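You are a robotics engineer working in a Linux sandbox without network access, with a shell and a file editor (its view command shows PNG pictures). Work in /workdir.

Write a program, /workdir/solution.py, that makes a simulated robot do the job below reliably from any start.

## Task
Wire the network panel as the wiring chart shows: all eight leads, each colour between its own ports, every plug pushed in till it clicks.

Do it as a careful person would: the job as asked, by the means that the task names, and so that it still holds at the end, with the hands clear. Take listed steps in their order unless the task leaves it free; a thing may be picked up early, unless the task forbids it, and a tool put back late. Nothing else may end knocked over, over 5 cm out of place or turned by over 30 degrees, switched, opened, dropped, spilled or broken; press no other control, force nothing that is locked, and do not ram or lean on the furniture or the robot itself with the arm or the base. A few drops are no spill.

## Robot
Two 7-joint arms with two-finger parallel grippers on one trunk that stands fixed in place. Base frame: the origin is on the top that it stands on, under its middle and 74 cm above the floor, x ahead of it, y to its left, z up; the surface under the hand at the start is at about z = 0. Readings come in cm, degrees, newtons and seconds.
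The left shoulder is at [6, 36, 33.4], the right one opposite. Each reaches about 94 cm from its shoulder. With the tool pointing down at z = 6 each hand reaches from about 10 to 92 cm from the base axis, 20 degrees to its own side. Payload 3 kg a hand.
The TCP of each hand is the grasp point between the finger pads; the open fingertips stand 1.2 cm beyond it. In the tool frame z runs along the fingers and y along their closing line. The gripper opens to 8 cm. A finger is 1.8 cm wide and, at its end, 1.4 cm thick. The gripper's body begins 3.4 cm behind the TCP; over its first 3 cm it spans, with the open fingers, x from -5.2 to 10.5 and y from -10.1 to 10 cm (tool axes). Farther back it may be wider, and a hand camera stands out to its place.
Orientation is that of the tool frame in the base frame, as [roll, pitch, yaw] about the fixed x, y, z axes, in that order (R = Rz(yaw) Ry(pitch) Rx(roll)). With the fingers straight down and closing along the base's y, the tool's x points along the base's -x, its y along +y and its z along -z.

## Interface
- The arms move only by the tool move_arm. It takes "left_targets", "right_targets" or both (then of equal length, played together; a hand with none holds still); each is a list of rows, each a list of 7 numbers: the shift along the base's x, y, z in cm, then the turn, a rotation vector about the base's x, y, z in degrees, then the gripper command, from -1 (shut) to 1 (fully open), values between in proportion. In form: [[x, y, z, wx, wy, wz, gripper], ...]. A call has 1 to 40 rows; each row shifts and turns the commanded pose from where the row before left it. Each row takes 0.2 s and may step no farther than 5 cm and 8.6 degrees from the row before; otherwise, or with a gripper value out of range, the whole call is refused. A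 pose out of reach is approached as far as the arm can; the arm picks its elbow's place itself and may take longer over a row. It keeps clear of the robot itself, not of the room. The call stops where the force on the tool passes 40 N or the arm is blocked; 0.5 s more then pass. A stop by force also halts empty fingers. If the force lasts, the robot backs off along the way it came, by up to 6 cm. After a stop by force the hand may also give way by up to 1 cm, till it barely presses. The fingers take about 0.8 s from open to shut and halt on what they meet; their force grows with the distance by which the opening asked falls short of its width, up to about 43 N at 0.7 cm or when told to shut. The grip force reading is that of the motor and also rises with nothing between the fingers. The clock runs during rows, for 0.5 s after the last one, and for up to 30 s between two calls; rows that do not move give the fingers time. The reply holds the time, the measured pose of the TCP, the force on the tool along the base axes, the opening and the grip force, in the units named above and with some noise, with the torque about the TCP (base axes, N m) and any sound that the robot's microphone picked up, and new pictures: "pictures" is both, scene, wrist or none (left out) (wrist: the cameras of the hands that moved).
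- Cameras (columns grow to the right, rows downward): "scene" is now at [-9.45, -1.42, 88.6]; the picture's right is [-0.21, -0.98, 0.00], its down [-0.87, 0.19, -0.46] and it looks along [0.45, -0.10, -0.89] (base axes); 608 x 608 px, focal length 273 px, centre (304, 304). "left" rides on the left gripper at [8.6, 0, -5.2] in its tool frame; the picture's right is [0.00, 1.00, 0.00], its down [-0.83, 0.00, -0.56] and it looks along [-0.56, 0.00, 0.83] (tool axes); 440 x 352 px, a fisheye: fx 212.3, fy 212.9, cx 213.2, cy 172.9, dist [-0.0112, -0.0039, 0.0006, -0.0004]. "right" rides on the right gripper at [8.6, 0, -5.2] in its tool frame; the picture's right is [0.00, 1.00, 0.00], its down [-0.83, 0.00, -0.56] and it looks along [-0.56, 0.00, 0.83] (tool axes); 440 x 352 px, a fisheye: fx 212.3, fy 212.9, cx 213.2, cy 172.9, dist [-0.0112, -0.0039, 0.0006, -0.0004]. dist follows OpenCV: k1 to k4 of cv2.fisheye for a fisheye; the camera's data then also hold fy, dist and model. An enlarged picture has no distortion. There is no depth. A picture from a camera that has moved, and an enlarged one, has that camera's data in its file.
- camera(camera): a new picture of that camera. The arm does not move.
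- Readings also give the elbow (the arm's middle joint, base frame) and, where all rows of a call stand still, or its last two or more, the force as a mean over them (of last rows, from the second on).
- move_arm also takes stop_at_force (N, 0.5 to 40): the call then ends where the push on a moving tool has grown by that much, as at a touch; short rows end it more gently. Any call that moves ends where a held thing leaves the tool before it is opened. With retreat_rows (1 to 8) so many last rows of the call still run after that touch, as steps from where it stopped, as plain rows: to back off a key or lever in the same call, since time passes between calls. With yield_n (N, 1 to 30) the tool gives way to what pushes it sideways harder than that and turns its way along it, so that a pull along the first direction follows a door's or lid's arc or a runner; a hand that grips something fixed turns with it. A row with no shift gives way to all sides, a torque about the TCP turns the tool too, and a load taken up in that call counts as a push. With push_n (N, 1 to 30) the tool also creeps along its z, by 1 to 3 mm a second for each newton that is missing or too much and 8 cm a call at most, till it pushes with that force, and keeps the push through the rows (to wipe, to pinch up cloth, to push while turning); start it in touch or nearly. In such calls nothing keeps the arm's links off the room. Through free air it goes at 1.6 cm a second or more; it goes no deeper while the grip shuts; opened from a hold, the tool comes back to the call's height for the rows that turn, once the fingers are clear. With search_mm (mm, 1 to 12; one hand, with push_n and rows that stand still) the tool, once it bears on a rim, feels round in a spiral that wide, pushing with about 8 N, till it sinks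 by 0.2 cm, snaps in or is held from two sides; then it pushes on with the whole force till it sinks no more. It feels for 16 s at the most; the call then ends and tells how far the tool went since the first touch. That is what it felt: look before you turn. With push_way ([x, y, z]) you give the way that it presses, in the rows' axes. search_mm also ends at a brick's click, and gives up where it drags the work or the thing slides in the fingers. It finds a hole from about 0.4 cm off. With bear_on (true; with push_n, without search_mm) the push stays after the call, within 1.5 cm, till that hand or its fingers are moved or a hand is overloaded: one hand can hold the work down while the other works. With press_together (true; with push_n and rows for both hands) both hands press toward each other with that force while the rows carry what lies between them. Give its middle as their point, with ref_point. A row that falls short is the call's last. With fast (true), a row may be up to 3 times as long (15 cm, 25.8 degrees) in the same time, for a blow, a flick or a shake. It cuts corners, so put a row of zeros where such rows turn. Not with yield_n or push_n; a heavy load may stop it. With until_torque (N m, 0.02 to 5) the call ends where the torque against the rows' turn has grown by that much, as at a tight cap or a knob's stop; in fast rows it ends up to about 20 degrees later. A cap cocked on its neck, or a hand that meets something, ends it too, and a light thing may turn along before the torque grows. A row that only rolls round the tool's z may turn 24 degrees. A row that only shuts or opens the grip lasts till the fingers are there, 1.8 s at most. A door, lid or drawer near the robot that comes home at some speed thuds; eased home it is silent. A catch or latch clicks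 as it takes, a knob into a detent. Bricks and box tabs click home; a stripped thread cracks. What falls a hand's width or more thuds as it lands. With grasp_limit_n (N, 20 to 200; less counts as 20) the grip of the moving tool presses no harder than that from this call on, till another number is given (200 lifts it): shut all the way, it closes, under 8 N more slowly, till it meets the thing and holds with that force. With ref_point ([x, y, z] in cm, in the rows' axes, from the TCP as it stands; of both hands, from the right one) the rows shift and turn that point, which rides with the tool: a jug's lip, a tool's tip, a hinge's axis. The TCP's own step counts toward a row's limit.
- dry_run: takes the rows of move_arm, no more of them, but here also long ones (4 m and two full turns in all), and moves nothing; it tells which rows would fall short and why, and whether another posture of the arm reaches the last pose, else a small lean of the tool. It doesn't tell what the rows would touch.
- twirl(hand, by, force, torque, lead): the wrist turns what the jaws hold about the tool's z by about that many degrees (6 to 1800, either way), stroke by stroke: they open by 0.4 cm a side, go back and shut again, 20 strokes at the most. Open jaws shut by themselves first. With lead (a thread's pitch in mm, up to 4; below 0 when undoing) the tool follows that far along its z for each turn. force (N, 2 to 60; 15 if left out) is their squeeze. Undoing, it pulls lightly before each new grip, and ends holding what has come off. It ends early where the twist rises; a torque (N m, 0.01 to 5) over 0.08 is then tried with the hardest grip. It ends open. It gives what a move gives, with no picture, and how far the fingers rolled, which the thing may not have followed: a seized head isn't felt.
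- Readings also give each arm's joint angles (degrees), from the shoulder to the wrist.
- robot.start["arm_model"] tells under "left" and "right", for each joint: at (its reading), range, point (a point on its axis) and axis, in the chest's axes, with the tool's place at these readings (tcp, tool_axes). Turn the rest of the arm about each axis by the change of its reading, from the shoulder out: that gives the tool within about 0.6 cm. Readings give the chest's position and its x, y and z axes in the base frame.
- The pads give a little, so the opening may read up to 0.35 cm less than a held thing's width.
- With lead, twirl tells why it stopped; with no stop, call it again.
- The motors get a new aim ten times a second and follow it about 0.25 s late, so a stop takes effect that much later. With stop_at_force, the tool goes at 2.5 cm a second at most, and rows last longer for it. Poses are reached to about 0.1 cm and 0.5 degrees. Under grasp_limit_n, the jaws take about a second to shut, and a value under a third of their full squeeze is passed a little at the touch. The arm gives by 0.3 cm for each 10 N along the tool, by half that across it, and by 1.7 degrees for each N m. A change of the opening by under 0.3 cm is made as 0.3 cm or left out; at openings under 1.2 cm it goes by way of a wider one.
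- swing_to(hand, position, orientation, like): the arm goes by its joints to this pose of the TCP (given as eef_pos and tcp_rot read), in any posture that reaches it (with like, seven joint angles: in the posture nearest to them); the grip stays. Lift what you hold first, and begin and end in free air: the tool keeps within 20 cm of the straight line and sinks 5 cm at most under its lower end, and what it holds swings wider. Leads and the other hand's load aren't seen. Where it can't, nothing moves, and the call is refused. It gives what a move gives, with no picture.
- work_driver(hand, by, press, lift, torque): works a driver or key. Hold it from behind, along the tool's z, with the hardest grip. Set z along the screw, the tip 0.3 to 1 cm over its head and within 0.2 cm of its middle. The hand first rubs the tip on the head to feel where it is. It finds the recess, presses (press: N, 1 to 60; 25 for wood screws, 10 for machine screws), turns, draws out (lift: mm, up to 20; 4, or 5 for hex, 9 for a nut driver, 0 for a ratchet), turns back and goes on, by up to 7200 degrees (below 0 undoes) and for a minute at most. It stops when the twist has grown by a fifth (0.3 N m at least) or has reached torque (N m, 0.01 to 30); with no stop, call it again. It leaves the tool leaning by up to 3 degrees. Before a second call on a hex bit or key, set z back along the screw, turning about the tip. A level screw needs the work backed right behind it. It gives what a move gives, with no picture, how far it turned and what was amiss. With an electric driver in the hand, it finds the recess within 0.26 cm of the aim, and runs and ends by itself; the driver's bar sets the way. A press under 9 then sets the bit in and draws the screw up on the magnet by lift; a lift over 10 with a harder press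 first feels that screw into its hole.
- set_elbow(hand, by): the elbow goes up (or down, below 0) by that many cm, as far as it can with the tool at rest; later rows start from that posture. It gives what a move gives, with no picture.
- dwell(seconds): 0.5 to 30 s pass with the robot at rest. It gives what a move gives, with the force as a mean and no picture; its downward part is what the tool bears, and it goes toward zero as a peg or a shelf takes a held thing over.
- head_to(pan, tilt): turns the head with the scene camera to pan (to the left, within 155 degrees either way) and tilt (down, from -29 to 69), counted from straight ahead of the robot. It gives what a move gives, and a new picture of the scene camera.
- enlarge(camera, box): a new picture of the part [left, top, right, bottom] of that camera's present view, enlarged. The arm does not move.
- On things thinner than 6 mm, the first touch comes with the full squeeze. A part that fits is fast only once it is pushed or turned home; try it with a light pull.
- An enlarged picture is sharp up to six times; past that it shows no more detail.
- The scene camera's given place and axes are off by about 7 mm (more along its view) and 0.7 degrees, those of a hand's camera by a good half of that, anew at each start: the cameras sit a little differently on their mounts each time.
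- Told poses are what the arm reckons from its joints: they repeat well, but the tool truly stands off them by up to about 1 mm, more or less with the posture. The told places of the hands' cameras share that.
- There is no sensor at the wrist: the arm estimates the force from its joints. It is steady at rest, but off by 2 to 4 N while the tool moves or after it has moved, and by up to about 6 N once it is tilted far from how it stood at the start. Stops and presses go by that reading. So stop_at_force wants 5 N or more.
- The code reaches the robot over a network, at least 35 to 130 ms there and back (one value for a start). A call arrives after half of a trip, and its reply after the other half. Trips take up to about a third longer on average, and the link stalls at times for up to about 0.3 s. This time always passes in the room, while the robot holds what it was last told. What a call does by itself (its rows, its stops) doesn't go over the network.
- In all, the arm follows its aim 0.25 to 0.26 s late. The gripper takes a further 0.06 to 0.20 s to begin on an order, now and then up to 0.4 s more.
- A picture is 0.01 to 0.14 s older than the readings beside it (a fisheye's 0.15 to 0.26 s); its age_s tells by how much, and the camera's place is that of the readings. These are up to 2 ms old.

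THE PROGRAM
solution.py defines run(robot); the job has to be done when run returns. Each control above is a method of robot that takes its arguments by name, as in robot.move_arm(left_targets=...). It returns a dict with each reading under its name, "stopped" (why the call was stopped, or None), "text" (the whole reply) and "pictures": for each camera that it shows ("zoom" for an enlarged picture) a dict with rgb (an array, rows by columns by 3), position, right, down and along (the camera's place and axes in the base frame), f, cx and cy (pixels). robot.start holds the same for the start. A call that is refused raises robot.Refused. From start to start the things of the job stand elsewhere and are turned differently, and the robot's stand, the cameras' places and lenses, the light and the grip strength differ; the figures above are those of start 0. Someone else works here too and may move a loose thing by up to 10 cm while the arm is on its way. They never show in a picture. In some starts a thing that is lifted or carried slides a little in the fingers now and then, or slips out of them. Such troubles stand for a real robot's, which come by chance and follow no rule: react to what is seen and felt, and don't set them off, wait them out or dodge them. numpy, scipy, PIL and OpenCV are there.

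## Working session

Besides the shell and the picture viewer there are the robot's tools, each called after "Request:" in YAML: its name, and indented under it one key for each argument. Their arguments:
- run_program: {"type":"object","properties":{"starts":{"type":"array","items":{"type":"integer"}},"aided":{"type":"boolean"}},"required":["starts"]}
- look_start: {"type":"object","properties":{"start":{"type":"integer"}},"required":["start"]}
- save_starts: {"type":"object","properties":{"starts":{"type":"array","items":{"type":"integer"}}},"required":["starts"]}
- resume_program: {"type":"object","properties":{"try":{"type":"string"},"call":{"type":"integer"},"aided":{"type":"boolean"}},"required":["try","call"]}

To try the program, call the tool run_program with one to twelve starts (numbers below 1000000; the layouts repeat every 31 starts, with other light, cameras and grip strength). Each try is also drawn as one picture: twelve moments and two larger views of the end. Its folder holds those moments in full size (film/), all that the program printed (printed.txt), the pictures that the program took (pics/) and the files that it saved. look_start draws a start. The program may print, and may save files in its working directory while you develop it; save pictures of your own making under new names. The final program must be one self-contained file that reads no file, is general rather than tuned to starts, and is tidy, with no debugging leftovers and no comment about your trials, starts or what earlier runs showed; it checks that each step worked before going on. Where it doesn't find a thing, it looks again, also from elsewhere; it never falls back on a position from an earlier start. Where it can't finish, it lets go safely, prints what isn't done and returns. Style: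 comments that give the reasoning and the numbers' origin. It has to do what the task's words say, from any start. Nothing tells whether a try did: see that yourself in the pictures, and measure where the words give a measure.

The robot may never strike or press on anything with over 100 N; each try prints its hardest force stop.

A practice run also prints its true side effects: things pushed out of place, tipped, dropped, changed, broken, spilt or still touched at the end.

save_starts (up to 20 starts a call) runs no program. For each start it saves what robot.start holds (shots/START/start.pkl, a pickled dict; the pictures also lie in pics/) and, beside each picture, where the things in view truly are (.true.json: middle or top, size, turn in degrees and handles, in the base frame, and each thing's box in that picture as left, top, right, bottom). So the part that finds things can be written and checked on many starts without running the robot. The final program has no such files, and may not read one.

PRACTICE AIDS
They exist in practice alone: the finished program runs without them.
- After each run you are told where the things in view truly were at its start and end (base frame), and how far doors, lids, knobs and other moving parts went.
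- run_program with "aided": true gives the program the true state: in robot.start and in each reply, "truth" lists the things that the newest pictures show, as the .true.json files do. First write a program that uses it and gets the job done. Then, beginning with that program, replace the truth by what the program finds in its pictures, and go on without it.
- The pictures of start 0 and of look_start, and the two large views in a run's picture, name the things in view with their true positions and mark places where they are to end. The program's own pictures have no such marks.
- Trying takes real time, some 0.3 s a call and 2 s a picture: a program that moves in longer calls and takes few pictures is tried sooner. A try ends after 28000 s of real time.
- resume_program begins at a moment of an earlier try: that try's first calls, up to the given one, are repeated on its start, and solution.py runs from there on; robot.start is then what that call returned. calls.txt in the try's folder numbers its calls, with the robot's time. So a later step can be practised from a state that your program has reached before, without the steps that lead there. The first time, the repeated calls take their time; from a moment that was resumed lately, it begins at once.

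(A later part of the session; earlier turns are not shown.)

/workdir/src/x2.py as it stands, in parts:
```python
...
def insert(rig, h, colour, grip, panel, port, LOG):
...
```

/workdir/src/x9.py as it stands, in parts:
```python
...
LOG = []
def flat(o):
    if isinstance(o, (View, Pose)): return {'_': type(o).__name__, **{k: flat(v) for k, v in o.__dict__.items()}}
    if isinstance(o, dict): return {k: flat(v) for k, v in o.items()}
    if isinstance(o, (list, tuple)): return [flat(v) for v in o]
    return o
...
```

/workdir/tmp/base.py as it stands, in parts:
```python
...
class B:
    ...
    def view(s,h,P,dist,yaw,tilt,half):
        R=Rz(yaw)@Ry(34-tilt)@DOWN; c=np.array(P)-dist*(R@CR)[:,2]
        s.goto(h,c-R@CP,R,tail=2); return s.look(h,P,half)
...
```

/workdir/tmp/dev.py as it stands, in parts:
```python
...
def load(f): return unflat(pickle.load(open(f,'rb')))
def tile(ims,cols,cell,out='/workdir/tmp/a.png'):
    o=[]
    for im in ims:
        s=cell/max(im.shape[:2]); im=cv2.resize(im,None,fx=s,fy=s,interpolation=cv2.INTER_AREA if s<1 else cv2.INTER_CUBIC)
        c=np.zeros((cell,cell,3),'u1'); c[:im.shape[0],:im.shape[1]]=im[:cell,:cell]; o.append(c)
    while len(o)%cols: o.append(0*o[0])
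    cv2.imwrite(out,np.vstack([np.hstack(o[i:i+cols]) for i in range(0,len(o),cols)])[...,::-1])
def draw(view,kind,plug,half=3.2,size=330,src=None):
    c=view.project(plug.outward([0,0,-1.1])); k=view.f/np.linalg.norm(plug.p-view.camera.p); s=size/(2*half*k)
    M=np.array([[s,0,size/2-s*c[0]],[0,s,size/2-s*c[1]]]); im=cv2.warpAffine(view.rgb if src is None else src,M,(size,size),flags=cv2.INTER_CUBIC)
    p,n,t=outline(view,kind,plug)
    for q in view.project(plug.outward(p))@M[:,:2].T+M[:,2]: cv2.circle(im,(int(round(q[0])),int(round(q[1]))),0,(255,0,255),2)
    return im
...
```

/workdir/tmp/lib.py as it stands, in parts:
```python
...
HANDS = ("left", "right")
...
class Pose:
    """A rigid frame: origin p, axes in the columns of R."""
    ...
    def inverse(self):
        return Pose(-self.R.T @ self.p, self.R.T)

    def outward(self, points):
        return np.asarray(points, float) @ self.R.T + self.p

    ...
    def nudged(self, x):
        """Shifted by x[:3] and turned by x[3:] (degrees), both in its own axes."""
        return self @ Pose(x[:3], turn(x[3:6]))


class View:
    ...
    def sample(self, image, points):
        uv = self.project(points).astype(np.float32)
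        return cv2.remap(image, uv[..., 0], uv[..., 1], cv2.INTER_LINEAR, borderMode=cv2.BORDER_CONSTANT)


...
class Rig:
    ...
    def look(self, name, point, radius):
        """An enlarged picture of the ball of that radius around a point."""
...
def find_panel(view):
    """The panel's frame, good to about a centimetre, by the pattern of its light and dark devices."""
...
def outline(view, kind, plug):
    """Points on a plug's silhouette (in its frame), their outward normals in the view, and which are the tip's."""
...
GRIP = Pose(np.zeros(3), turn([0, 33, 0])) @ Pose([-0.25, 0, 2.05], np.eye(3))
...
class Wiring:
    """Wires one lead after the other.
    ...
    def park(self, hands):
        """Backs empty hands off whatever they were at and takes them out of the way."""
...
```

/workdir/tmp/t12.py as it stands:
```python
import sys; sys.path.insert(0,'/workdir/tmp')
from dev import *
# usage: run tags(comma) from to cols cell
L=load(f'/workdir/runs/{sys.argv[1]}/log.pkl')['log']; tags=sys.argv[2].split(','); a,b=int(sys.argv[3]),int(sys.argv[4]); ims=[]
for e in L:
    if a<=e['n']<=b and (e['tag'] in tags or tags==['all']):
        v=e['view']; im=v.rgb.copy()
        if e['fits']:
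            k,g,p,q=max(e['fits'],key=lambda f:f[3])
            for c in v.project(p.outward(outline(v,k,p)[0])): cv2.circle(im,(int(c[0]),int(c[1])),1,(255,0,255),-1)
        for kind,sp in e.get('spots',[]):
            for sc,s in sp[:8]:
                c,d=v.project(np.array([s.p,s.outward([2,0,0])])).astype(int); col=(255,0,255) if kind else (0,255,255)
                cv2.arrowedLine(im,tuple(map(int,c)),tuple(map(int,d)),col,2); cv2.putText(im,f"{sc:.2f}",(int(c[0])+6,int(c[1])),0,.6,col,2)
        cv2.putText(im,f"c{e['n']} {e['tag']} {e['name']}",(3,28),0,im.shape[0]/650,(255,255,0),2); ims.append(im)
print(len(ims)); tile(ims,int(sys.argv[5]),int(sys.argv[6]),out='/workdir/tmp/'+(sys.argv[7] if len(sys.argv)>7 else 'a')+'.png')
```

View /workdir/tmp/a.png

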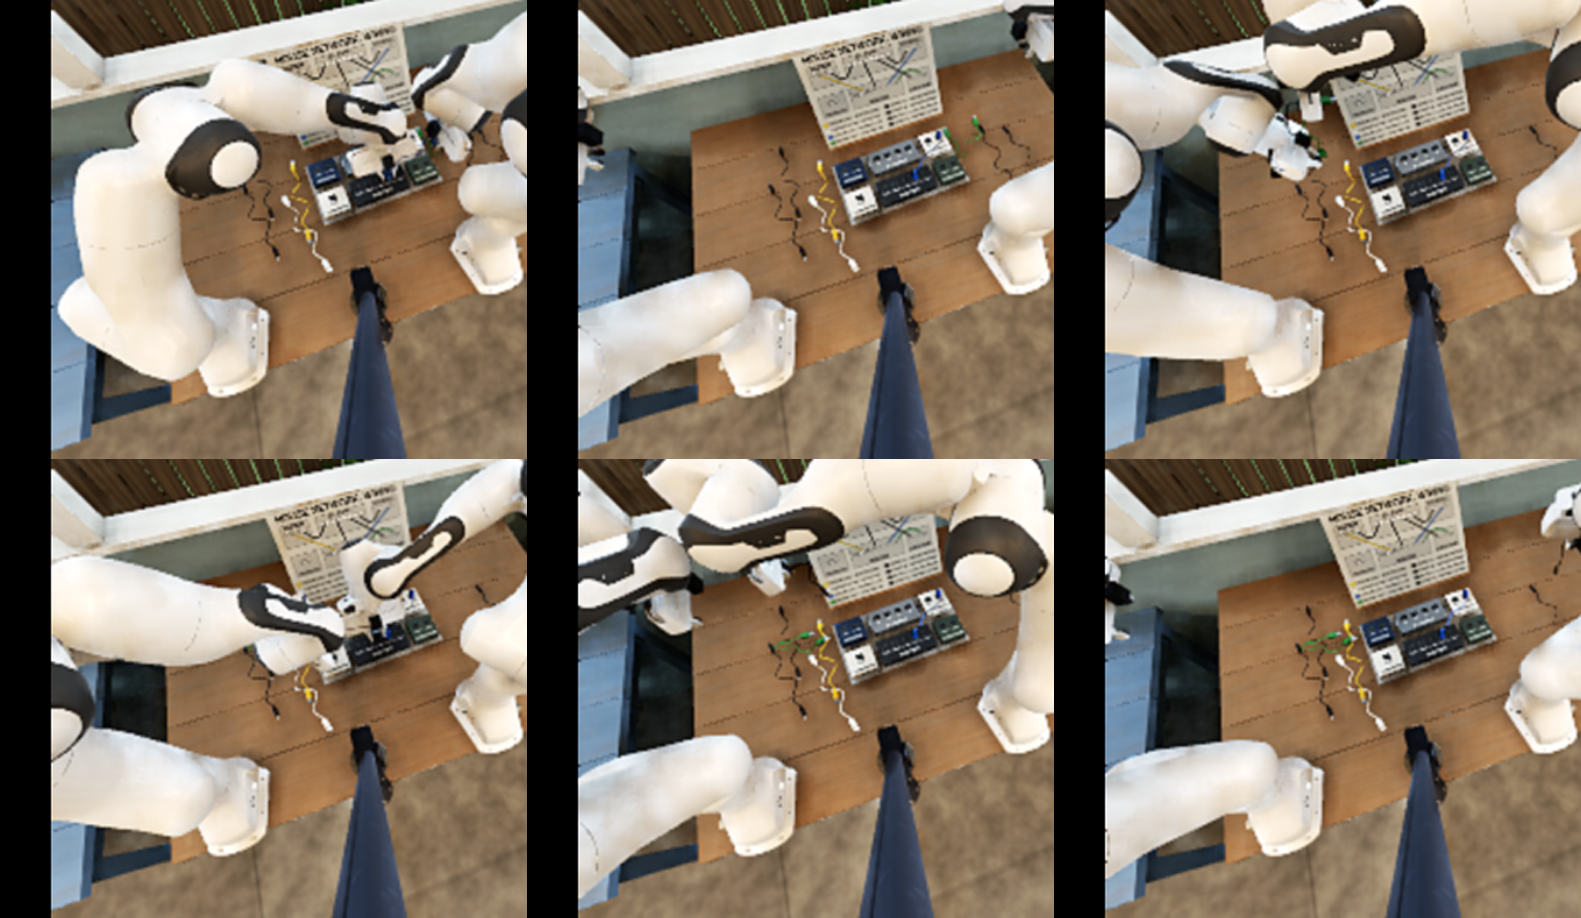

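```bash
cd /workdir
cat > tmp/t13.py <<'E'
import sys,re; sys.path.insert(0,'/workdir/tmp')
from dev import *
import pickle,glob
D=[]
for r in sorted(glob.glob('/workdir/runs/*_start*')):
    if int(r.split('/')[-1][:3])<18: continue
    try: L=load(r+'/log.pkl')['log']
    except Exception as e: continue
    T=open(r+'/printed.txt').read().splitlines()
    for e in L:
        if e['tag']!='check_grip': continue
        i=[k for k,l in enumerate(T) if f" c{e['n']}]" in l and ' grip ' in l]
        if not i: continue
        i=i[0]; m=re.search(r'a([\d.-]+) tcp\[\s*(\S+)\s+(\S+)\s+(\S+?)\s*\]',T[i]); ps=[]
        for l in T[i+1:]:
            if ' press ' not in l: break
            ps.append(l)
        if not ps: continue
        o=re.search(r'off \[\s*(\S+)\s+(\S+?)\s*\] depth (\S+)',ps[-1])
        D.append(dict(run=r.split('/')[-1],n=e['n'],view=e['view'],tool=e['tool'],colour=e['colour'],kind=e['fits'][0][0],hand=e['name'],x=float(m[2]),z=float(m[4]),a=float(m[1]),
            off=(float(o[1]),float(o[2])),depth=float(o[3]),snap='SNAP' in ps[-1],search=any('search' in l for l in ps),q=max(f[3] for f in e['fits'])))
pickle.dump(D,open('/workdir/tmp/inhand.pkl','wb')); print(len(D))
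E
python tmp/t13.py; cat > tmp/t14.py <<'E'
import sys; sys.path.insert(0,'/workdir/tmp')
from dev import *
import pickle,time
D=pickle.load(open('/workdir/tmp/inhand.pkl','rb'))
def held(view,tool,kind,colour):
    plug=tool@GRIP
    tone=np.sqrt(cv2.GaussianBlur(view.rgb.astype(np.float32),(0,0),0.9)/255)
    gx,gy=(cv2.Sobel(tone,cv2.CV_32F,*d,ksize=3)/8 for d in((1,0),(0,1)))
    pts,nor,tip=outline(view,kind,plug)
    def score(X):  # X: n x 4 (x,y,z,tilt)
        a=np.radians(X[:,3:4]); c,s=np.cos(a),np.sin(a); z0=pts[:,2]+1.3
        P=np.stack([c*pts[:,0]+s*z0+X[:,0:1],pts[:,1]+X[:,1:2]+0*c,-s*pts[:,0]+c*z0-1.3+X[:,2:3]],-1)
        W=plug.outward(P); out=[]
        for k in range(0,len(W),20000):
            g=view.sample(gx,W[k:k+20000])*nor[:,0,None]+view.sample(gy,W[k:k+20000])*nor[:,1,None]
            g=np.linalg.norm(g,axis=2); out.append((g/(g+0.015)).mean(1))
        return np.concatenate(out)
    def grid(*ax): return np.stack(np.meshgrid(*ax,indexing='ij'),-1).reshape(-1,4)
    X=grid(np.arange(-1,.61,.1),np.arange(-.09,.1,.03),np.arange(-1,1.01,.04),[0.])
    s=score(X); b=X[s.argmax()]
    for _ in range(2):
        X=b+grid(np.arange(-.12,.121,.03),[-.015,0,.015],np.arange(-.04,.041,.013),np.arange(-4,4.1,1))
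        s=score(X); b=X[s.argmax()]
    piv=Pose([0,0,-1.3],np.eye(3))
    return plug@piv.nudged([*b[:3],0,b[3],0])@piv.inverse(),s.max(),b
if __name__=='__main__':
  ims=[];E=[]
  for d in D:
    t=time.time(); p,q,b=held(d['view'],d['tool'],d['kind'],d['colour']); g=d['tool'].inverse()@p
    tipx=-( (GRIP.inverse()@g).outward([0,0,.5])[0])+.25
    print(d['run'][:11].ljust(11),str(d['n']).rjust(3),d['hand'][0],d['kind'][:7].ljust(7),f"old {d['x']:.2f} true {d['x']+d['off'][0]:.2f}{'s' if d['search'] else ' '}{'' if d['snap'] else 'X'} new {tipx:.2f} tilt {b[3]:+.0f} y {b[1]:+.2f}/{-d['off'][1]:+.2f} h {2.05+b[2]:.2f}/{-d['z']:.2f} q {q:.2f}/{d['q']:.2f}")
    if d['snap']: E.append((d['off'][0],d['x']+d['off'][0]-tipx,d['search']))
    ims.append(draw(d['view'],d['kind'],p,half=2.7,size=250))
  E=np.array(E); print(E[:,:2].mean(0),E[:,:2].std(0),E[E[:,2]==0,:2].std(0),time.time()-t); tile(ims,6,250)
E
python tmp/t14.py
```

```text
26
018_start13  65 l usb     old 0.39 true 0.79s new 0.76 tilt -3 y +0.01/+0.03 h 2.40/2.34 q 0.77/0.37
018_start13  73 r usb     old 0.33 true 0.42  new 0.61 tilt +3 y +0.00/-0.07 h 2.49/2.38 q 0.84/0.48
018_start7   73 l usb     old 0.25 true 0.35  new 0.34 tilt -1 y +0.03/+0.04 h 2.47/2.46 q 0.77/0.44
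018_start7   80 r usb     old 0.24 true 0.40s new 0.48 tilt +1 y +0.06/+0.02 h 2.42/2.31 q 0.80/0.46
018_start7  132 r lan     old 0.37 true 0.26  new 0.36 tilt +0 y +0.04/+0.07 h 2.22/2.23 q 0.83/0.66
018_start7  139 l lan     old 0.31 true 0.26s new 0.44 tilt +0 y +0.04/+0.08 h 2.25/2.24 q 0.85/0.69
018_start7  189 r lan     old 0.36 true 0.42  new 0.52 tilt -4 y +0.01/+0.04 h 2.21/2.21 q 0.86/0.68
018_start7  195 l lan     old 0.40 true 0.35  new 0.40 tilt -3 y +0.01/+0.07 h 2.41/2.43 q 0.85/0.64
019_start3   61 l lan     old 0.12 true -0.12s new 0.18 tilt +4 y +0.12/+0.14 h 2.15/2.15 q 0.80/0.68
019_start3   68 r lan     old 0.33 true 0.35s new 0.86 tilt -2 y +0.09/+0.21 h 2.38/2.37 q 0.66/0.64
019_start3  109 r power   old 0.44 true 0.41  new 0.67 tilt +2 y +0.04/+0.08 h 2.53/2.48 q 0.77/0.31
019_start5   64 l lan     old 0.46 true 0.52  new 0.63 tilt -1 y +0.00/+0.01 h 2.24/2.22 q 0.84/0.62
019_start5   71 r lan     old 0.41 true 0.83s new 0.92 tilt -6 y -0.04/-0.03 h 2.32/2.29 q 0.81/0.43
019_start5  115 r power   old 0.25 true 0.44  new 0.74 tilt -1 y -0.10/-0.05 h 2.41/2.05 q 0.74/0.23
019_start5  122 l power   old 0.31 true 0.78s new 0.95 tilt -7 y -0.03/-0.06 h 2.17/2.11 q 0.80/0.33
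019_start5  166 r power   old 0.32 true 0.26  new 0.42 tilt -1 y -0.09/-0.03 h 2.05/2.04 q 0.80/0.50
019_start5  174 l power   old 0.28 true 0.24  new 0.65 tilt -4 y +0.00/-0.07 h 2.26/2.22 q 0.81/0.52
019_start7   62 l lan     old 0.39 true 0.29  new 0.38 tilt -1 y +0.04/+0.08 h 2.34/2.36 q 0.85/0.61
019_start7   69 r lan acr old 0.48 true 0.80s new 0.98 tilt +1 y +0.06/+0.07 h 2.47/2.39 q 0.84/0.44
019_start7  112 r power   old 0.34 true 0.57sX new 1.18 tilt -3 y +0.06/-0.07 h 2.57/2.42 q 0.82/0.38
019_start7  120 r power   old 0.34 true 0.44 X new 1.06 tilt +8 y +0.06/-0.01 h 1.73/2.42 q 0.61/0.20
019_start7  127 r power   old 0.34 true 0.31 X new 1.11 tilt +5 y +0.04/+0.14 h 1.51/2.42 q 0.60/0.20
019_start7  179 r power   old 0.28 true 0.18  new 0.41 tilt -3 y +0.06/+0.05 h 2.10/2.10 q 0.79/0.48
019_start7  185 l power   old 0.33 true 0.23  new 0.44 tilt +0 y +0.01/-0.02 h 2.45/2.44 q 0.79/0.59
019_start7  228 r power   old 0.36 true 0.46  new 0.68 tilt -1 y +0.12/+0.02 h 2.33/2.29 q 0.81/0.50
019_start7  235 l power   old 0.42 true 0.41  new 1.10 tilt -4 y +0.01/-0.04 h 2.18/2.15 q 0.74/0.42
[ 0.06521739 -0.19968288] [0.18299132 0.16004107] [0.09025889 0.16320791] 0.10826754570007324
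```

View /workdir/tmp/a.png

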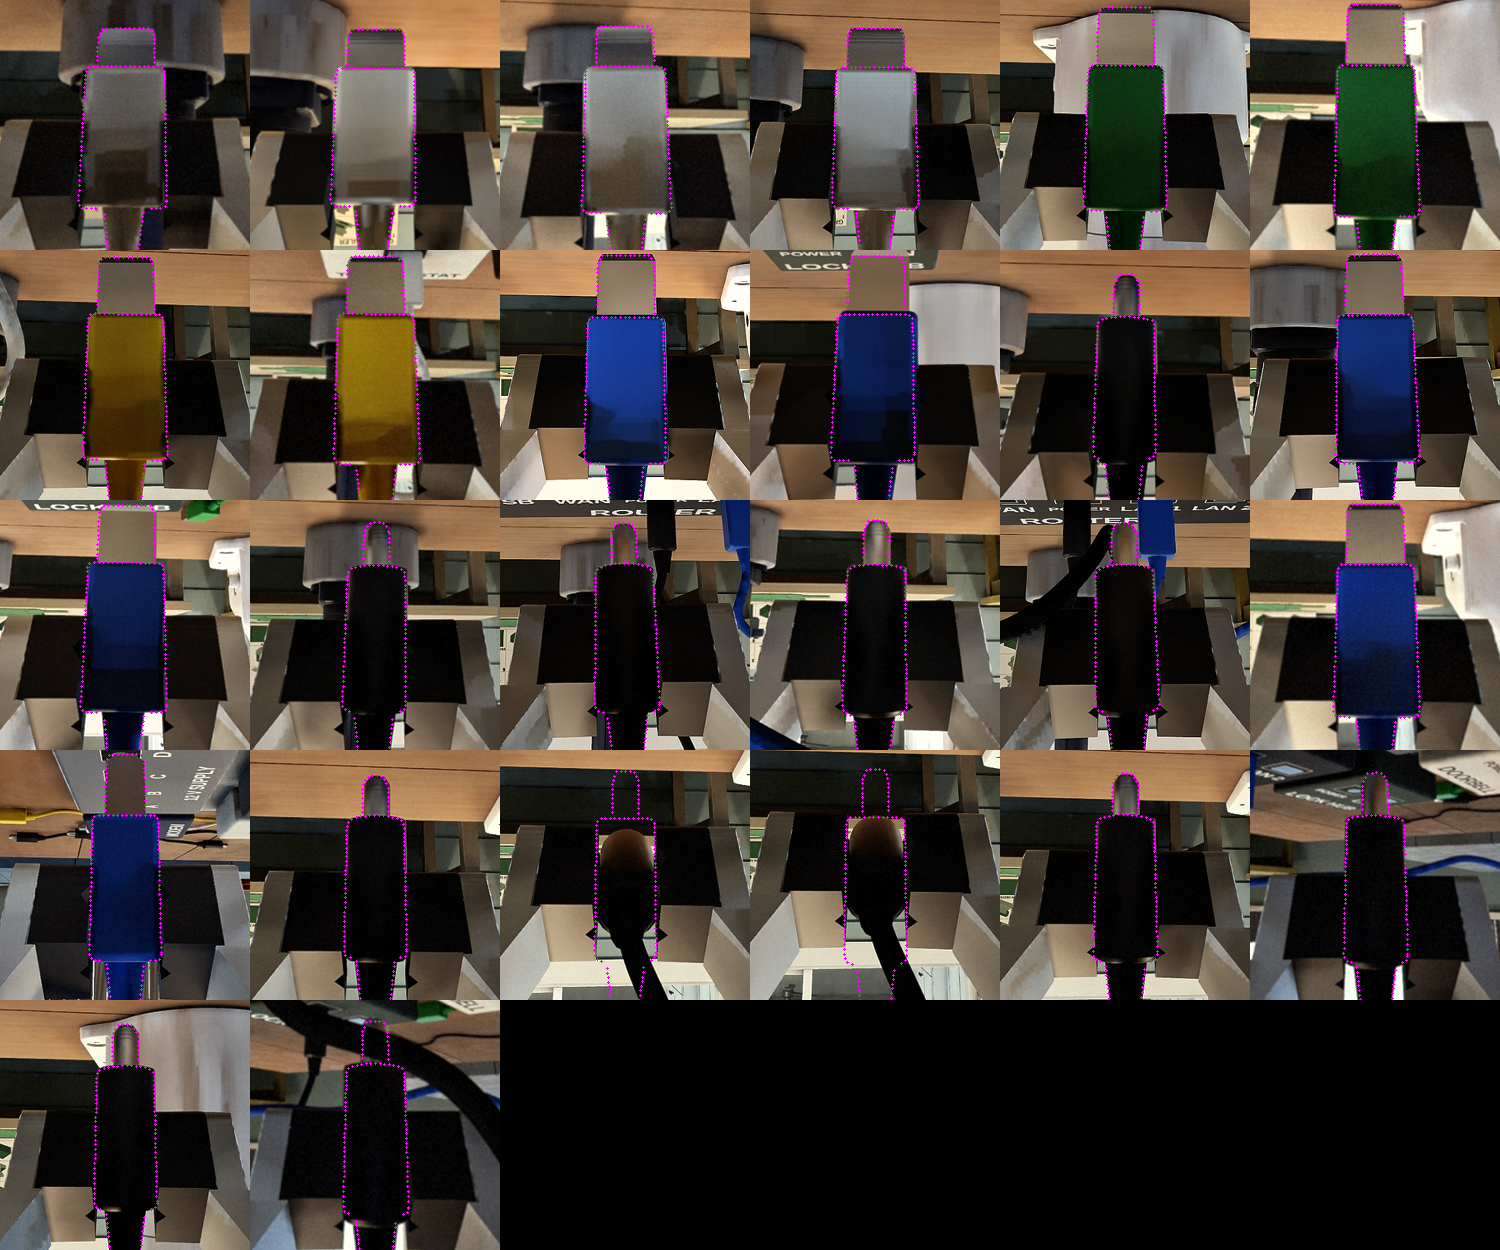

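```bash
cd /workdir && cat > src/x6.py <<'E'
def run(robot):
    j = Wiring(robot); rig = j.rig
    j.park(HANDS)
    scene = rig.look("scene", [35, 0, 0], 55); rough = find_panel(scene)
    for s in (1, -1):
        rig.look('scene', [40, rough.p[1] + 36 * s, 0], 27)
    LOG[-1]['truth0'] = robot.start.get('truth')
    pickle.dump(flat(dict(log=LOG, state=dict(rough=rough))), open('log.pkl', 'wb'))
E
./mk src/x6.py
```

```text
(no output)
```

Request:
run_program:
  starts: [31,32,35,36,37,39,40,41,42,43,45,46]
  aided: true

```text
start 31: the program ran to its end; ended at 5 s after 4 calls; force stops 0; side effects: none; picture: runs/020_start31/film.png
truly, at the start (base frame, cm): yellow network lead middle [42.9, 17.8, 0.2]; yellow network plug middle [30.8, 15.6, 0.7], turned -78.0 degrees; yellow network plug middle [55.0, 20.9, 0.7], turned -78.0 degrees; white usb lead middle [36.7, 24.4, 0.3]; white usb plug middle [25.2, 27.8, 0.5], turned -102.0 degrees; white usb plug middle [48.0, 20.4, 0.5], turned -109.0 degrees; black power lead middle [32.0, 23.9, 0.4]; black power plug middle [19.6, 22.8, 0.6], turned -83.0 degrees; black power plug middle [44.3, 24.1, 0.7], turned -91.0 degrees; black power lead middle [25.9, 26.0, 0.9]; black power plug middle [15.1, 20.0, 0.6], turned 115.0 degrees; black power plug middle [36.4, 32.6, 0.6], turned 125.0 degrees; blue network lead middle [32.0, -30.8, 0.2]; blue network plug middle [19.6, -30.8, 0.7], turned -90.0 degrees; blue network plug middle [44.4, -30.8, 0.7], turned -90.0 degrees; green network lead middle [38.5, -39.1, 0.2]
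truly, at the end (base frame, cm): yellow network lead middle [42.9, 17.8, 0.2]; yellow network plug middle [30.8, 15.6, 0.7], turned -78.0 degrees; yellow network plug middle [55.0, 20.9, 0.7], turned -78.0 degrees; white usb lead middle [36.7, 24.4, 0.3]; white usb plug middle [25.2, 27.8, 0.5], turned -102.0 degrees; white usb plug middle [48.0, 20.4, 0.5], turned -109.0 degrees; black power lead middle [32.0, 23.9, 0.4]; black power plug middle [19.6, 22.8, 0.6], turned -83.0 degrees; black power plug middle [44.3, 24.1, 0.7], turned -91.0 degrees; black power lead middle [25.9, 26.0, 0.9]; black power plug middle [15.1, 20.0, 0.6], turned 115.0 degrees; black power plug middle [36.4, 32.6, 0.6], turned 125.0 degrees; blue network lead middle [32.0, -30.8, 0.2]; blue network plug middle [19.6, -30.8, 0.7], turned -90.0 degrees; blue network plug middle [44.4, -30.8, 0.7], turned -90.0 degrees; green network lead middle [38.5, -39.1, 0.2]

start 32: the program crashed; ended at 0 s after 1 calls; force stops 0; side effects: none; picture: runs/020_start32/film.png
truly, at the start (base frame, cm): yellow network lead middle [39.3, 12.1, 0.2]; yellow network plug middle [26.9, 12.7, 0.7], turned -93.0 degrees; yellow network plug middle [51.6, 11.6, 0.7], turned -93.0 degrees; white usb lead middle [41.7, 18.5, 0.3]; white usb plug middle [29.4, 18.8, 0.6], turned -92.0 degrees; white usb plug middle [53.8, 18.1, 0.5], turned -92.0 degrees; black power lead middle [32.0, 18.6, 0.2]; black power plug middle [19.8, 17.9, 0.6], turned -87.0 degrees; black power plug middle [44.2, 19.1, 0.6], turned -87.0 degrees; black power lead middle [34.4, 29.1, 0.2]; black power plug middle [22.8, 25.1, 0.6], turned -71.0 degrees; black power plug middle [45.9, 33.0, 0.6], turned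 -71.0 degrees; blue network lead middle [31.6, -39.6, 0.2]; blue network plug middle [44.0, -38.9, 0.7], turned -87.0 degrees; green network lead middle [40.4, -47.1, 0.5]; green network plug middle [27.5, -44.3, 0.7], turned -93.0 degrees
truly, at the end (base frame, cm): yellow network lead middle [39.3, 12.1, 0.2]; yellow network plug middle [26.9, 12.7, 0.7], turned -93.0 degrees; yellow network plug middle [51.6, 11.6, 0.7], turned -93.0 degrees; white usb lead middle [41.7, 18.5, 0.3]; white usb plug middle [29.4, 18.8, 0.6], turned -92.0 degrees; white usb plug middle [53.8, 18.1, 0.5], turned -92.0 degrees; black power lead middle [32.0, 18.6, 0.2]; black power plug middle [19.8, 17.9, 0.6], turned -87.0 degrees; black power plug middle [44.2, 19.1, 0.6], turned -87.0 degrees; black power lead middle [34.4, 29.1, 0.2]; black power plug middle [22.8, 25.1, 0.6], turned -71.0 degrees; black power plug middle [45.9, 33.0, 0.6], turned -71.0 degrees; blue network lead middle [31.6, -39.6, 0.2]; blue network plug middle [44.0, -38.9, 0.7], turned -87.0 degrees; green network lead middle [40.4, -47.1, 0.5]; green network plug middle [27.5, -44.3, 0.7], turned -93.0 degrees
Traceback (most recent call last):
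  File "solution.py", line 1226, in run
    j.park(HANDS)
    ~~~~~~^^^^^^^
  File "solution.py", line 694, in park
    rig.move(paths)
    ~~~~~~~~^^^^^^^
  File "solution.py", line 1155, in move
    ok = _move(self, paths, *a, **k)
  File "solution.py", line 181, in move
    if self.call("move_arm", **{h + "_targets": r[first:first + 40] for h, r in rows.items()},
       ~~~~~~~~~^^^^^^^^^^^^^^^^^^^^^^^^^^^^^^^^^^^^^^^^^^^^^^^^^^^^^^^^^^^^^^^^^^^^^^^^^^^^^^
  File "solution.py", line 1139, in call
    self.n = getattr(self, 'n', 0) + 1; t = time.time(); r = _call(self, control, **a)
                                                             ~~~~~^^^^^^^^^^^^^^^^^^^^
  File "solution.py", line 156, in call
    reply = getattr(self.robot, control)(**arguments)
Refused: 1.0025 is not a number from -1 to 1

start 35: the program crashed; ended at 0 s after 1 calls; force stops 0; side effects: none; picture: runs/020_start35/film.png
truly, at the start (base frame, cm): yellow network lead middle [27.7, 14.2, 0.2]; yellow network plug middle [15.4, 12.6, 0.7], turned -82.0 degrees; yellow network plug middle [39.9, 15.9, 0.7], turned -82.0 degrees; white usb lead middle [41.4, 23.5, 0.3]; white usb plug middle [29.2, 23.0, 0.6], turned -89.0 degrees; white usb plug middle [53.6, 24.2, 0.5], turned -88.0 degrees; black power lead middle [35.4, 25.6, 0.3]; black power plug middle [23.1, 25.2, 0.6], turned -86.0 degrees; black power plug middle [47.5, 26.3, 0.6], turned -84.0 degrees; black power lead middle [43.9, 33.6, 0.2]; black power plug middle [32.1, 36.9, 0.6], turned -106.0 degrees; black power plug middle [55.6, 30.3, 0.6], turned -106.0 degrees; blue network lead middle [39.0, -33.0, 0.2]; blue network plug middle [26.6, -32.9, 0.7], turned -91.0 degrees; blue network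 plug middle [51.4, -33.1, 0.7], turned -91.0 degrees; green network lead middle [33.9, -39.6, 0.2]
truly, at the end (base frame, cm): yellow network lead middle [27.7, 14.2, 0.2]; yellow network plug middle [15.4, 12.6, 0.7], turned -82.0 degrees; yellow network plug middle [39.9, 15.9, 0.7], turned -82.0 degrees; white usb lead middle [41.4, 23.5, 0.3]; white usb plug middle [29.2, 23.0, 0.6], turned -89.0 degrees; white usb plug middle [53.6, 24.2, 0.5], turned -88.0 degrees; black power lead middle [35.4, 25.6, 0.3]; black power plug middle [23.1, 25.2, 0.6], turned -86.0 degrees; black power plug middle [47.5, 26.3, 0.6], turned -84.0 degrees; black power lead middle [43.9, 33.6, 0.2]; black power plug middle [32.1, 36.9, 0.6], turned -106.0 degrees; black power plug middle [55.6, 30.3, 0.6], turned -106.0 degrees; blue network lead middle [39.0, -33.0, 0.2]; blue network plug middle [26.6, -32.9, 0.7], turned -91.0 degrees; blue network plug middle [51.4, -33.1, 0.7], turned -91.0 degrees; green network lead middle [33.9, -39.6, 0.2]
Traceback (most recent call last):
  File "solution.py", line 1226, in run
    j.park(HANDS)
    ~~~~~~^^^^^^^
  File "solution.py", line 694, in park
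    rig.move(paths)
    ~~~~~~~~^^^^^^^
  File "solution.py", line 1155, in move
    ok = _move(self, paths, *a, **k)
  File "solution.py", line 181, in move
    if self.call("move_arm", **{h + "_targets": r[first:first + 40] for h, r in rows.items()},
       ~~~~~~~~~^^^^^^^^^^^^^^^^^^^^^^^^^^^^^^^^^^^^^^^^^^^^^^^^^^^^^^^^^^^^^^^^^^^^^^^^^^^^^^
  File "solution.py", line 1139, in call
    self.n = getattr(self, 'n', 0) + 1; t = time.time(); r = _call(self, control, **a)
                                                             ~~~~~^^^^^^^^^^^^^^^^^^^^
  File "solution.py", line 156, in call
    reply = getattr(self.robot, control)(**arguments)
Refused: 1.0025 is not a number from -1 to 1

start 36: the program ran to its end; ended at 4 s after 4 calls; force stops 0; side effects: none; picture: runs/020_start36/film.png
truly, at the start (base frame, cm): yellow network lead middle [36.3, 29.9, 0.6]; yellow network plug middle [24.1, 32.0, 0.7], turned -99.0 degrees; yellow network plug middle [48.6, 28.1, 0.7], turned -99.0 degrees; white usb lead middle [45.1, 32.4, 0.2]; white usb plug middle [33.1, 30.5, 0.5], turned -81.0 degrees; white usb plug middle [57.2, 34.3, 0.5], turned -81.0 degrees; black power lead middle [32.1, 37.8, 0.7]; black power plug middle [20.5, 33.7, 0.6], turned 107.0 degrees; black power plug middle [42.8, 43.3, 0.6], turned 122.0 degrees; black power lead middle [35.2, 42.3, 0.2]; black power plug middle [23.1, 44.4, 0.6], turned -97.0 degrees; black power plug middle [47.2, 39.6, 0.6], turned -104.0 degrees; blue network lead middle [42.9, -23.7, 0.2]; blue network plug middle [30.5, -24.0, 0.7], turned -89.0 degrees; blue network plug middle [55.2, -23.4, 0.7], turned -89.0 degrees; green network lead middle [32.6, -26.3, 0.2]
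truly, at the end (base frame, cm): yellow network lead middle [36.3, 29.9, 0.6]; yellow network plug middle [24.1, 32.0, 0.7], turned -99.0 degrees; yellow network plug middle [48.6, 28.1, 0.7], turned -99.0 degrees; white usb lead middle [45.1, 32.4, 0.2]; white usb plug middle [33.1, 30.5, 0.5], turned -81.0 degrees; white usb plug middle [57.2, 34.3, 0.5], turned -81.0 degrees; black power lead middle [32.1, 37.8, 0.7]; black power plug middle [20.5, 33.7, 0.6], turned 107.0 degrees; black power plug middle [42.8, 43.3, 0.6], turned 122.0 degrees; black power lead middle [35.2, 42.3, 0.2]; black power plug middle [23.1, 44.4, 0.6], turned -97.0 degrees; black power plug middle [47.2, 39.6, 0.6], turned -104.0 degrees; blue network lead middle [42.9, -23.7, 0.2]; blue network plug middle [30.5, -24.0, 0.7], turned -89.0 degrees; blue network plug middle [55.2, -23.4, 0.7], turned -89.0 degrees; green network lead middle [32.6, -26.3, 0.2]

start 37: the program ran to its end; ended at 5 s after 4 calls; force stops 0; side effects: none; picture: runs/020_start37/film.png
truly, at the start (base frame, cm): yellow network lead middle [33.0, 19.6, 0.3]; yellow network plug middle [20.6, 17.9, 0.7], turned -83.0 degrees; yellow network plug middle [45.2, 21.1, 0.7], turned -83.0 degrees; white usb lead middle [38.5, 26.7, 0.3]; white usb plug middle [26.3, 28.1, 0.6], turned -96.0 degrees; white usb plug middle [50.6, 25.2, 0.5], turned -97.0 degrees; black power lead middle [32.5, 30.7, 0.2]; black power plug middle [20.4, 29.7, 0.6], turned -83.0 degrees; black power plug middle [44.7, 31.4, 0.6], turned -86.0 degrees; black power lead middle [40.4, 35.2, 0.2]; black power plug middle [28.6, 38.3, 0.6], turned -105.0 degrees; black power plug middle [52.2, 32.1, 0.6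], turned -105.0 degrees; blue network lead middle [29.2, -29.2, 0.2]; blue network plug middle [16.8, -30.3, 0.7], turned -85.0 degrees; blue network plug middle [41.5, -28.0, 0.7], turned -85.0 degrees; green network lead middle [42.1, -33.6, 0.2]
truly, at the end (base frame, cm): yellow network lead middle [33.0, 19.6, 0.3]; yellow network plug middle [20.6, 17.9, 0.7], turned -83.0 degrees; yellow network plug middle [45.2, 21.1, 0.7], turned -83.0 degrees; white usb lead middle [38.5, 26.7, 0.3]; white usb plug middle [26.3, 28.1, 0.6], turned -96.0 degrees; white usb plug middle [50.6, 25.2, 0.5], turned -97.0 degrees; black power lead middle [32.5, 30.7, 0.2]; black power plug middle [20.4, 29.7, 0.6], turned -83.0 degrees; black power plug middle [44.7, 31.4, 0.6], turned -86.0 degrees; black power lead middle [40.4, 35.2, 0.2]; black power plug middle [28.6, 38.3, 0.6], turned -105.0 degrees; black power plug middle [52.2, 32.1, 0.6], turned -105.0 degrees; blue network lead middle [29.2, -29.2, 0.2]; blue network plug middle [16.8, -30.3, 0.7], turned -85.0 degrees; blue network plug middle [41.5, -28.0, 0.7], turned -85.0 degrees; green network lead middle [42.1, -33.6, 0.2]

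start 39: the program ran to its end; ended at 5 s after 4 calls; force stops 0; side effects: none; picture: runs/020_start39/film.png
truly, at the start (base frame, cm): yellow network lead middle [43.4, 13.4, 0.2]; yellow network plug middle [31.0, 12.0, 0.7], turned -84.0 degrees; yellow network plug middle [55.7, 14.7, 0.7], turned -84.0 degrees; white usb lead middle [37.3, 17.0, 0.2]; white usb plug middle [25.0, 16.6, 0.5], turned -88.0 degrees; white usb plug middle [49.4, 17.4, 0.5], turned -88.0 degrees; black power lead middle [39.3, 20.8, 0.2]; black power plug middle [27.0, 20.6, 0.6], turned -89.0 degrees; black power plug middle [51.5, 20.9, 0.6], turned -89.0 degrees; black power lead middle [29.3, 27.9, 0.2]; black power plug middle [17.3, 25.0, 0.6], turned -76.0 degrees; black power plug middle [41.1, 30.8, 0.6], turned -76.0 degrees; blue network lead middle [34.4, -35.8, 0.2]; blue network plug middle [22.0, -35.4, 0.7], turned -92.0 degrees; blue network plug middle [46.8, -36.3, 0.7], turned -92.0 degrees; green network lead middle [38.1, -41.6, 0.2]
truly, at the end (base frame, cm): yellow network lead middle [43.4, 13.4, 0.2]; yellow network plug middle [31.0, 12.0, 0.7], turned -84.0 degrees; yellow network plug middle [55.7, 14.7, 0.7], turned -84.0 degrees; white usb lead middle [37.3, 17.0, 0.2]; white usb plug middle [25.0, 16.6, 0.5], turned -88.0 degrees; white usb plug middle [49.4, 17.4, 0.5], turned -88.0 degrees; black power lead middle [39.3, 20.8, 0.2]; black power plug middle [27.0, 20.6, 0.6], turned -89.0 degrees; black power plug middle [51.5, 20.9, 0.6], turned -89.0 degrees; black power lead middle [29.3, 27.9, 0.2]; black power plug middle [17.3, 25.0, 0.6], turned -76.0 degrees; black power plug middle [41.1, 30.8, 0.6],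 turned -76.0 degrees; blue network lead middle [34.4, -35.8, 0.2]; blue network plug middle [22.0, -35.4, 0.7], turned -92.0 degrees; blue network plug middle [46.8, -36.3, 0.7], turned -92.0 degrees; green network lead middle [38.1, -41.6, 0.2]

start 40: the program ran to its end; ended at 5 s after 4 calls; force stops 0; side effects: none; picture: runs/020_start40/film.png
truly, at the start (base frame, cm): yellow network lead middle [42.4, 26.8, 0.2]; yellow network plug middle [30.0, 25.8, 0.7], turned -86.0 degrees; yellow network plug middle [54.7, 27.8, 0.7], turned -86.0 degrees; white usb lead middle [42.4, 35.1, 0.2]; white usb plug middle [31.0, 30.7, 0.5], turned -69.0 degrees; white usb plug middle [53.8, 39.4, 0.5], turned -69.0 degrees; black power lead middle [28.5, 39.8, 0.2]; black power plug middle [16.5, 42.5, 0.6], turned -103.0 degrees; black power plug middle [40.3, 37.1, 0.6], turned -103.0 degrees; black power lead middle [38.8, 43.5, 0.2]; black power plug middle [26.6, 43.7, 0.6], turned -91.0 degrees; black power plug middle [51.0, 43.2, 0.6], turned -91.0 degrees; blue network lead middle [29.2, -25.2, 0.2]; blue network plug middle [16.8, -25.8, 0.7], turned -87.0 degrees; blue network plug middle [41.6, -24.6, 0.7], turned -87.0 degrees; green network lead middle [39.3, -26.7, 0.2]
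truly, at the end (base frame, cm): yellow network lead middle [42.4, 26.8, 0.2]; yellow network plug middle [30.0, 25.8, 0.7], turned -86.0 degrees; yellow network plug middle [54.7, 27.8, 0.7], turned -86.0 degrees; white usb lead middle [42.4, 35.1, 0.2]; white usb plug middle [31.0, 30.7, 0.5], turned -69.0 degrees; white usb plug middle [53.8, 39.4, 0.5], turned -69.0 degrees; black power lead middle [28.5, 39.8, 0.2]; black power plug middle [16.5, 42.5, 0.6], turned -103.0 degrees; black power plug middle [40.3, 37.1, 0.6], turned -103.0 degrees; black power lead middle [38.8, 43.5, 0.2]; black power plug middle [26.6, 43.7, 0.6], turned -91.0 degrees; black power plug middle [51.0, 43.2, 0.6], turned -91.0 degrees; blue network lead middle [29.2, -25.2, 0.2]; blue network plug middle [16.8, -25.8, 0.7], turned -87.0 degrees; blue network plug middle [41.6, -24.6, 0.7], turned -87.0 degrees; green network lead middle [39.3, -26.7, 0.2]

start 41: the program ran to its end; ended at 4 s after 4 calls; force stops 0; side effects: none; picture: runs/020_start41/film.png
truly, at the start (base frame, cm): yellow network lead middle [37.8, 11.3, 0.2]; yellow network plug middle [25.5, 12.4, 0.7], turned -95.0 degrees; yellow network plug middle [50.1, 10.1, 0.7], turned -95.0 degrees; white usb lead middle [36.0, 16.5, 0.2]; white usb plug middle [23.8, 16.4, 0.5], turned -89.0 degrees; white usb plug middle [48.2, 16.9, 0.5], turned -88.0 degrees; black power lead middle [42.4, 20.8, 0.2]; black power plug middle [54.6, 20.6, 0.6], turned -90.0 degrees; black power lead middle [33.1, 28.0, 0.2]; black power plug middle [20.9, 27.0, 0.6], turned -85.0 degrees; black power plug middle [45.2, 29.0, 0.6], turned -85.0 degrees; blue network lead middle [40.1, -36.9,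 0.2]; blue network plug middle [27.7, -37.6, 0.7], turned -87.0 degrees; blue network plug middle [52.5, -36.3, 0.7], turned -87.0 degrees; green network lead middle [39.1, -43.0, 0.3]; green network plug middle [26.9, -45.1, 0.7], turned -79.0 degrees
truly, at the end (base frame, cm): yellow network lead middle [37.8, 11.3, 0.2]; yellow network plug middle [25.5, 12.4, 0.7], turned -95.0 degrees; yellow network plug middle [50.1, 10.1, 0.7], turned -95.0 degrees; white usb lead middle [36.0, 16.5, 0.2]; white usb plug middle [23.8, 16.4, 0.5], turned -89.0 degrees; white usb plug middle [48.2, 16.9, 0.5], turned -88.0 degrees; black power lead middle [42.4, 20.8, 0.2]; black power plug middle [54.6, 20.6, 0.6], turned -90.0 degrees; black power lead middle [33.1, 28.0, 0.2]; black power plug middle [20.9, 27.0, 0.6], turned -85.0 degrees; black power plug middle [45.2, 29.0, 0.6], turned -85.0 degrees; blue network lead middle [40.1, -36.9, 0.2]; blue network plug middle [27.7, -37.6, 0.7], turned -87.0 degrees; blue network plug middle [52.5, -36.3, 0.7], turned -87.0 degrees; green network lead middle [39.1, -43.0, 0.3]; green network plug middle [26.9, -45.1, 0.7], turned -79.0 degrees

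start 42: the program ran to its end; ended at 4 s after 4 calls; force stops 0; side effects: none; picture: runs/020_start42/film.png
truly, at the start (base frame, cm): yellow network lead middle [47.7, 22.2, 0.2]; yellow network plug middle [35.3, 21.8, 0.7], turned -88.0 degrees; yellow network plug middle [60.1, 22.5, 0.7], turned -88.0 degrees; white usb lead middle [41.0, 28.0, 0.2]; white usb plug middle [29.0, 28.3, 0.5], turned -88.0 degrees; white usb plug middle [53.3, 29.2, 0.5], turned -88.0 degrees; black power lead middle [29.0, 30.6, 0.2]; black power plug middle [16.7, 30.2, 0.6], turned -90.0 degrees; black power plug middle [41.1, 30.0, 0.6], turned -90.0 degrees; black power lead middle [41.2, 38.9, 0.2]; black power plug middle [29.0, 39.7, 0.6], turned -94.0 degrees; black power plug middle [53.4, 38.1, 0.6], turned -94.0 degrees; blue network lead middle [34.3, -27.1, 0.2]; blue network plug middle [21.9, -26.7, 0.7], turned -92.0 degrees; blue network plug middle [46.7, -27.6, 0.7], turned -92.0 degrees; green network lead middle [31.3, -32.5, 0.2]
truly, at the end (base frame, cm): yellow network lead middle [47.7, 22.2, 0.2]; yellow network plug middle [35.3, 21.8, 0.7], turned -88.0 degrees; yellow network plug middle [60.1, 22.5, 0.7], turned -88.0 degrees; white usb lead middle [41.0, 28.0, 0.2]; white usb plug middle [29.0, 28.3, 0.5], turned -88.0 degrees; white usb plug middle [53.3, 29.2, 0.5], turned -88.0 degrees; black power lead middle [29.0, 30.6, 0.2]; black power plug middle [16.7, 30.2, 0.6], turned -90.0 degrees; black power plug middle [41.1, 30.0, 0.6], turned -90.0 degrees; black power lead middle [41.2, 38.9, 0.2]; black power plug middle [29.0, 39.7, 0.6], turned -94.0 degrees; black power plug middle [53.4, 38.1, 0.6],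 turned -94.0 degrees; blue network lead middle [34.3, -27.1, 0.2]; blue network plug middle [21.9, -26.7, 0.7], turned -92.0 degrees; blue network plug middle [46.7, -27.6, 0.7], turned -92.0 degrees; green network lead middle [31.3, -32.5, 0.2]

start 43: the program ran to its end; ended at 5 s after 4 calls; force stops 0; side effects: none; picture: runs/020_start43/film.png
truly, at the start (base frame, cm): yellow network lead middle [40.9, 22.8, 0.2]; yellow network plug middle [28.6, 22.2, 0.7], turned -85.0 degrees; yellow network plug middle [53.3, 24.1, 0.7], turned -85.0 degrees; white usb lead middle [31.1, 24.9, 0.2]; white usb plug middle [18.9, 21.6, 0.5], turned -80.0 degrees; white usb plug middle [42.9, 26.1, 0.5], turned -80.0 degrees; black power lead middle [40.8, 34.8, 0.4]; black power plug middle [29.1, 38.7, 0.6], turned -108.0 degrees; black power plug middle [52.3, 30.9, 0.6], turned -109.0 degrees; black power lead middle [37.3, 38.0, 0.2]; black power plug middle [26.0, 33.1, 0.6], turned -66.0 degrees; black power plug middle [48.6, 42.7, 0.6], turned -67.0 degrees; blue network lead middle [41.1, -25.8, 0.5]; blue network plug middle [28.7, -24.2, 0.7], turned -97.0 degrees; blue network plug middle [53.3, -28.3, 0.7], turned -105.0 degrees; green network lead middle [38.0, -26.4, 0.2]
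truly, at the end (base frame, cm): yellow network lead middle [40.9, 22.8, 0.2]; yellow network plug middle [28.6, 22.2, 0.7], turned -85.0 degrees; yellow network plug middle [53.3, 24.1, 0.7], turned -85.0 degrees; white usb lead middle [31.1, 24.9, 0.2]; white usb plug middle [18.9, 21.6, 0.5], turned -80.0 degrees; white usb plug middle [42.9, 26.1, 0.5], turned -80.0 degrees; black power lead middle [40.8, 34.8, 0.4]; black power plug middle [29.1, 38.7, 0.6], turned -108.0 degrees; black power plug middle [52.3, 30.9, 0.6], turned -109.0 degrees; black power lead middle [37.3, 38.0, 0.2]; black power plug middle [26.0, 33.1, 0.6], turned -66.0 degrees; black power plug middle [48.6, 42.7, 0.6], turned -67.0 degrees; blue network lead middle [41.1, -25.8, 0.5]; blue network plug middle [28.7, -24.2, 0.7], turned -97.0 degrees; blue network plug middle [53.3, -28.3, 0.7], turned -105.0 degrees; green network lead middle [38.0, -26.4, 0.2]

start 45: the program ran to its end; ended at 5 s after 4 calls; force stops 0; side effects: none; picture: runs/020_start45/film.png
truly, at the start (base frame, cm): yellow network lead middle [30.3, 7.9, 0.2]; yellow network plug middle [18.0, 9.6, 0.7], turned -96.0 degrees; yellow network plug middle [42.7, 7.0, 0.7], turned -96.0 degrees; white usb lead middle [43.0, 10.4, 0.2]; white usb plug middle [30.8, 10.3, 0.5], turned -90.0 degrees; white usb plug middle [55.1, 10.5, 0.5], turned -90.0 degrees; black power lead middle [42.8, 15.1, 0.2]; black power plug middle [30.6, 15.2, 0.6], turned -90.0 degrees; black power plug middle [55.0, 15.0, 0.6], turned -90.0 degrees; black power lead middle [25.7, 19.7, 0.2]; black power plug middle [13.7, 17.2, 0.6], turned -78.0 degrees; black power plug middle [37.6, 22.2, 0.6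], turned -78.0 degrees; blue network lead middle [36.8, -40.8, 0.2]; blue network plug middle [24.4, -40.4, 0.7], turned -92.0 degrees; blue network plug middle [49.2, -41.2, 0.7], turned -92.0 degrees; green network lead middle [34.3, -47.9, 0.2]
truly, at the end (base frame, cm): yellow network lead middle [30.3, 7.9, 0.2]; yellow network plug middle [18.0, 9.6, 0.7], turned -96.0 degrees; yellow network plug middle [42.7, 7.0, 0.7], turned -96.0 degrees; white usb lead middle [43.0, 10.4, 0.2]; white usb plug middle [30.8, 10.3, 0.5], turned -90.0 degrees; white usb plug middle [55.1, 10.5, 0.5], turned -90.0 degrees; black power lead middle [42.8, 15.1, 0.2]; black power plug middle [55.0, 15.0, 0.6], turned -90.0 degrees; black power lead middle [25.7, 19.7, 0.2]; black power plug middle [13.7, 17.2, 0.6], turned -78.0 degrees; black power plug middle [37.6, 22.2, 0.6], turned -78.0 degrees; blue network lead middle [36.8, -40.8, 0.2]; blue network plug middle [24.4, -40.4, 0.7], turned -92.0 degrees; blue network plug middle [49.2, -41.2, 0.7], turned -92.0 degrees; green network lead middle [34.3, -47.9, 0.2]; green network plug middle [22.0, -49.5, 0.7], turned -82.0 degrees

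start 46: the program ran to its end; ended at 4 s after 4 calls; force stops 0; side effects: none; picture: runs/020_start46/film.png
truly, at the start (base frame, cm): yellow network lead middle [36.9, 10.8, 0.2]; yellow network plug middle [24.4, 10.7, 0.7], turned -90.0 degrees; yellow network plug middle [49.2, 10.8, 0.7], turned -90.0 degrees; white usb lead middle [42.6, 18.5, 0.2]; white usb plug middle [30.8, 16.9, 0.5], turned -76.0 degrees; white usb plug middle [54.5, 22.7, 0.5], turned -76.0 degrees; black power lead middle [35.1, 20.8, 0.2]; black power plug middle [22.9, 21.0, 0.6], turned -91.0 degrees; black power plug middle [47.3, 20.6, 0.6], turned -91.0 degrees; black power lead middle [31.3, 27.8, 0.2]; black power plug middle [19.1, 26.2, 0.6], turned -83.0 degrees; black power plug middle [43.4, 29.4, 0.6], turned -83.0 degrees; blue network lead middle [41.1, -36.6, 0.2]; blue network plug middle [28.7, -36.4, 0.7], turned -91.0 degrees; blue network plug middle [53.5, -36.9, 0.7], turned -91.0 degrees; green network lead middle [37.4, -41.9, 0.2]
truly, at the end (base frame, cm): yellow network lead middle [36.9, 10.8, 0.2]; yellow network plug middle [24.4, 10.7, 0.7], turned -90.0 degrees; yellow network plug middle [49.2, 10.8, 0.7], turned -90.0 degrees; white usb lead middle [42.6, 18.5, 0.2]; white usb plug middle [30.8, 16.9, 0.5], turned -76.0 degrees; white usb plug middle [54.5, 22.7, 0.5], turned -76.0 degrees; black power lead middle [35.1, 20.8, 0.2]; black power plug middle [47.3, 20.6, 0.6], turned -91.0 degrees; black power lead middle [31.3, 27.8, 0.2]; black power plug middle [19.1, 26.2, 0.6], turned -83.0 degrees; black power plug middle [43.4, 29.4, 0.6], turned -83.0 degrees; blue network lead middle [41.1, -36.6, 0.2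]; blue network plug middle [28.7, -36.4, 0.7], turned -91.0 degrees; blue network plug middle [53.5, -36.9, 0.7], turned -91.0 degrees; green network lead middle [37.4, -41.9, 0.2]; green network plug middle [25.0, -42.3, 0.7], turned -88.0 degrees
```

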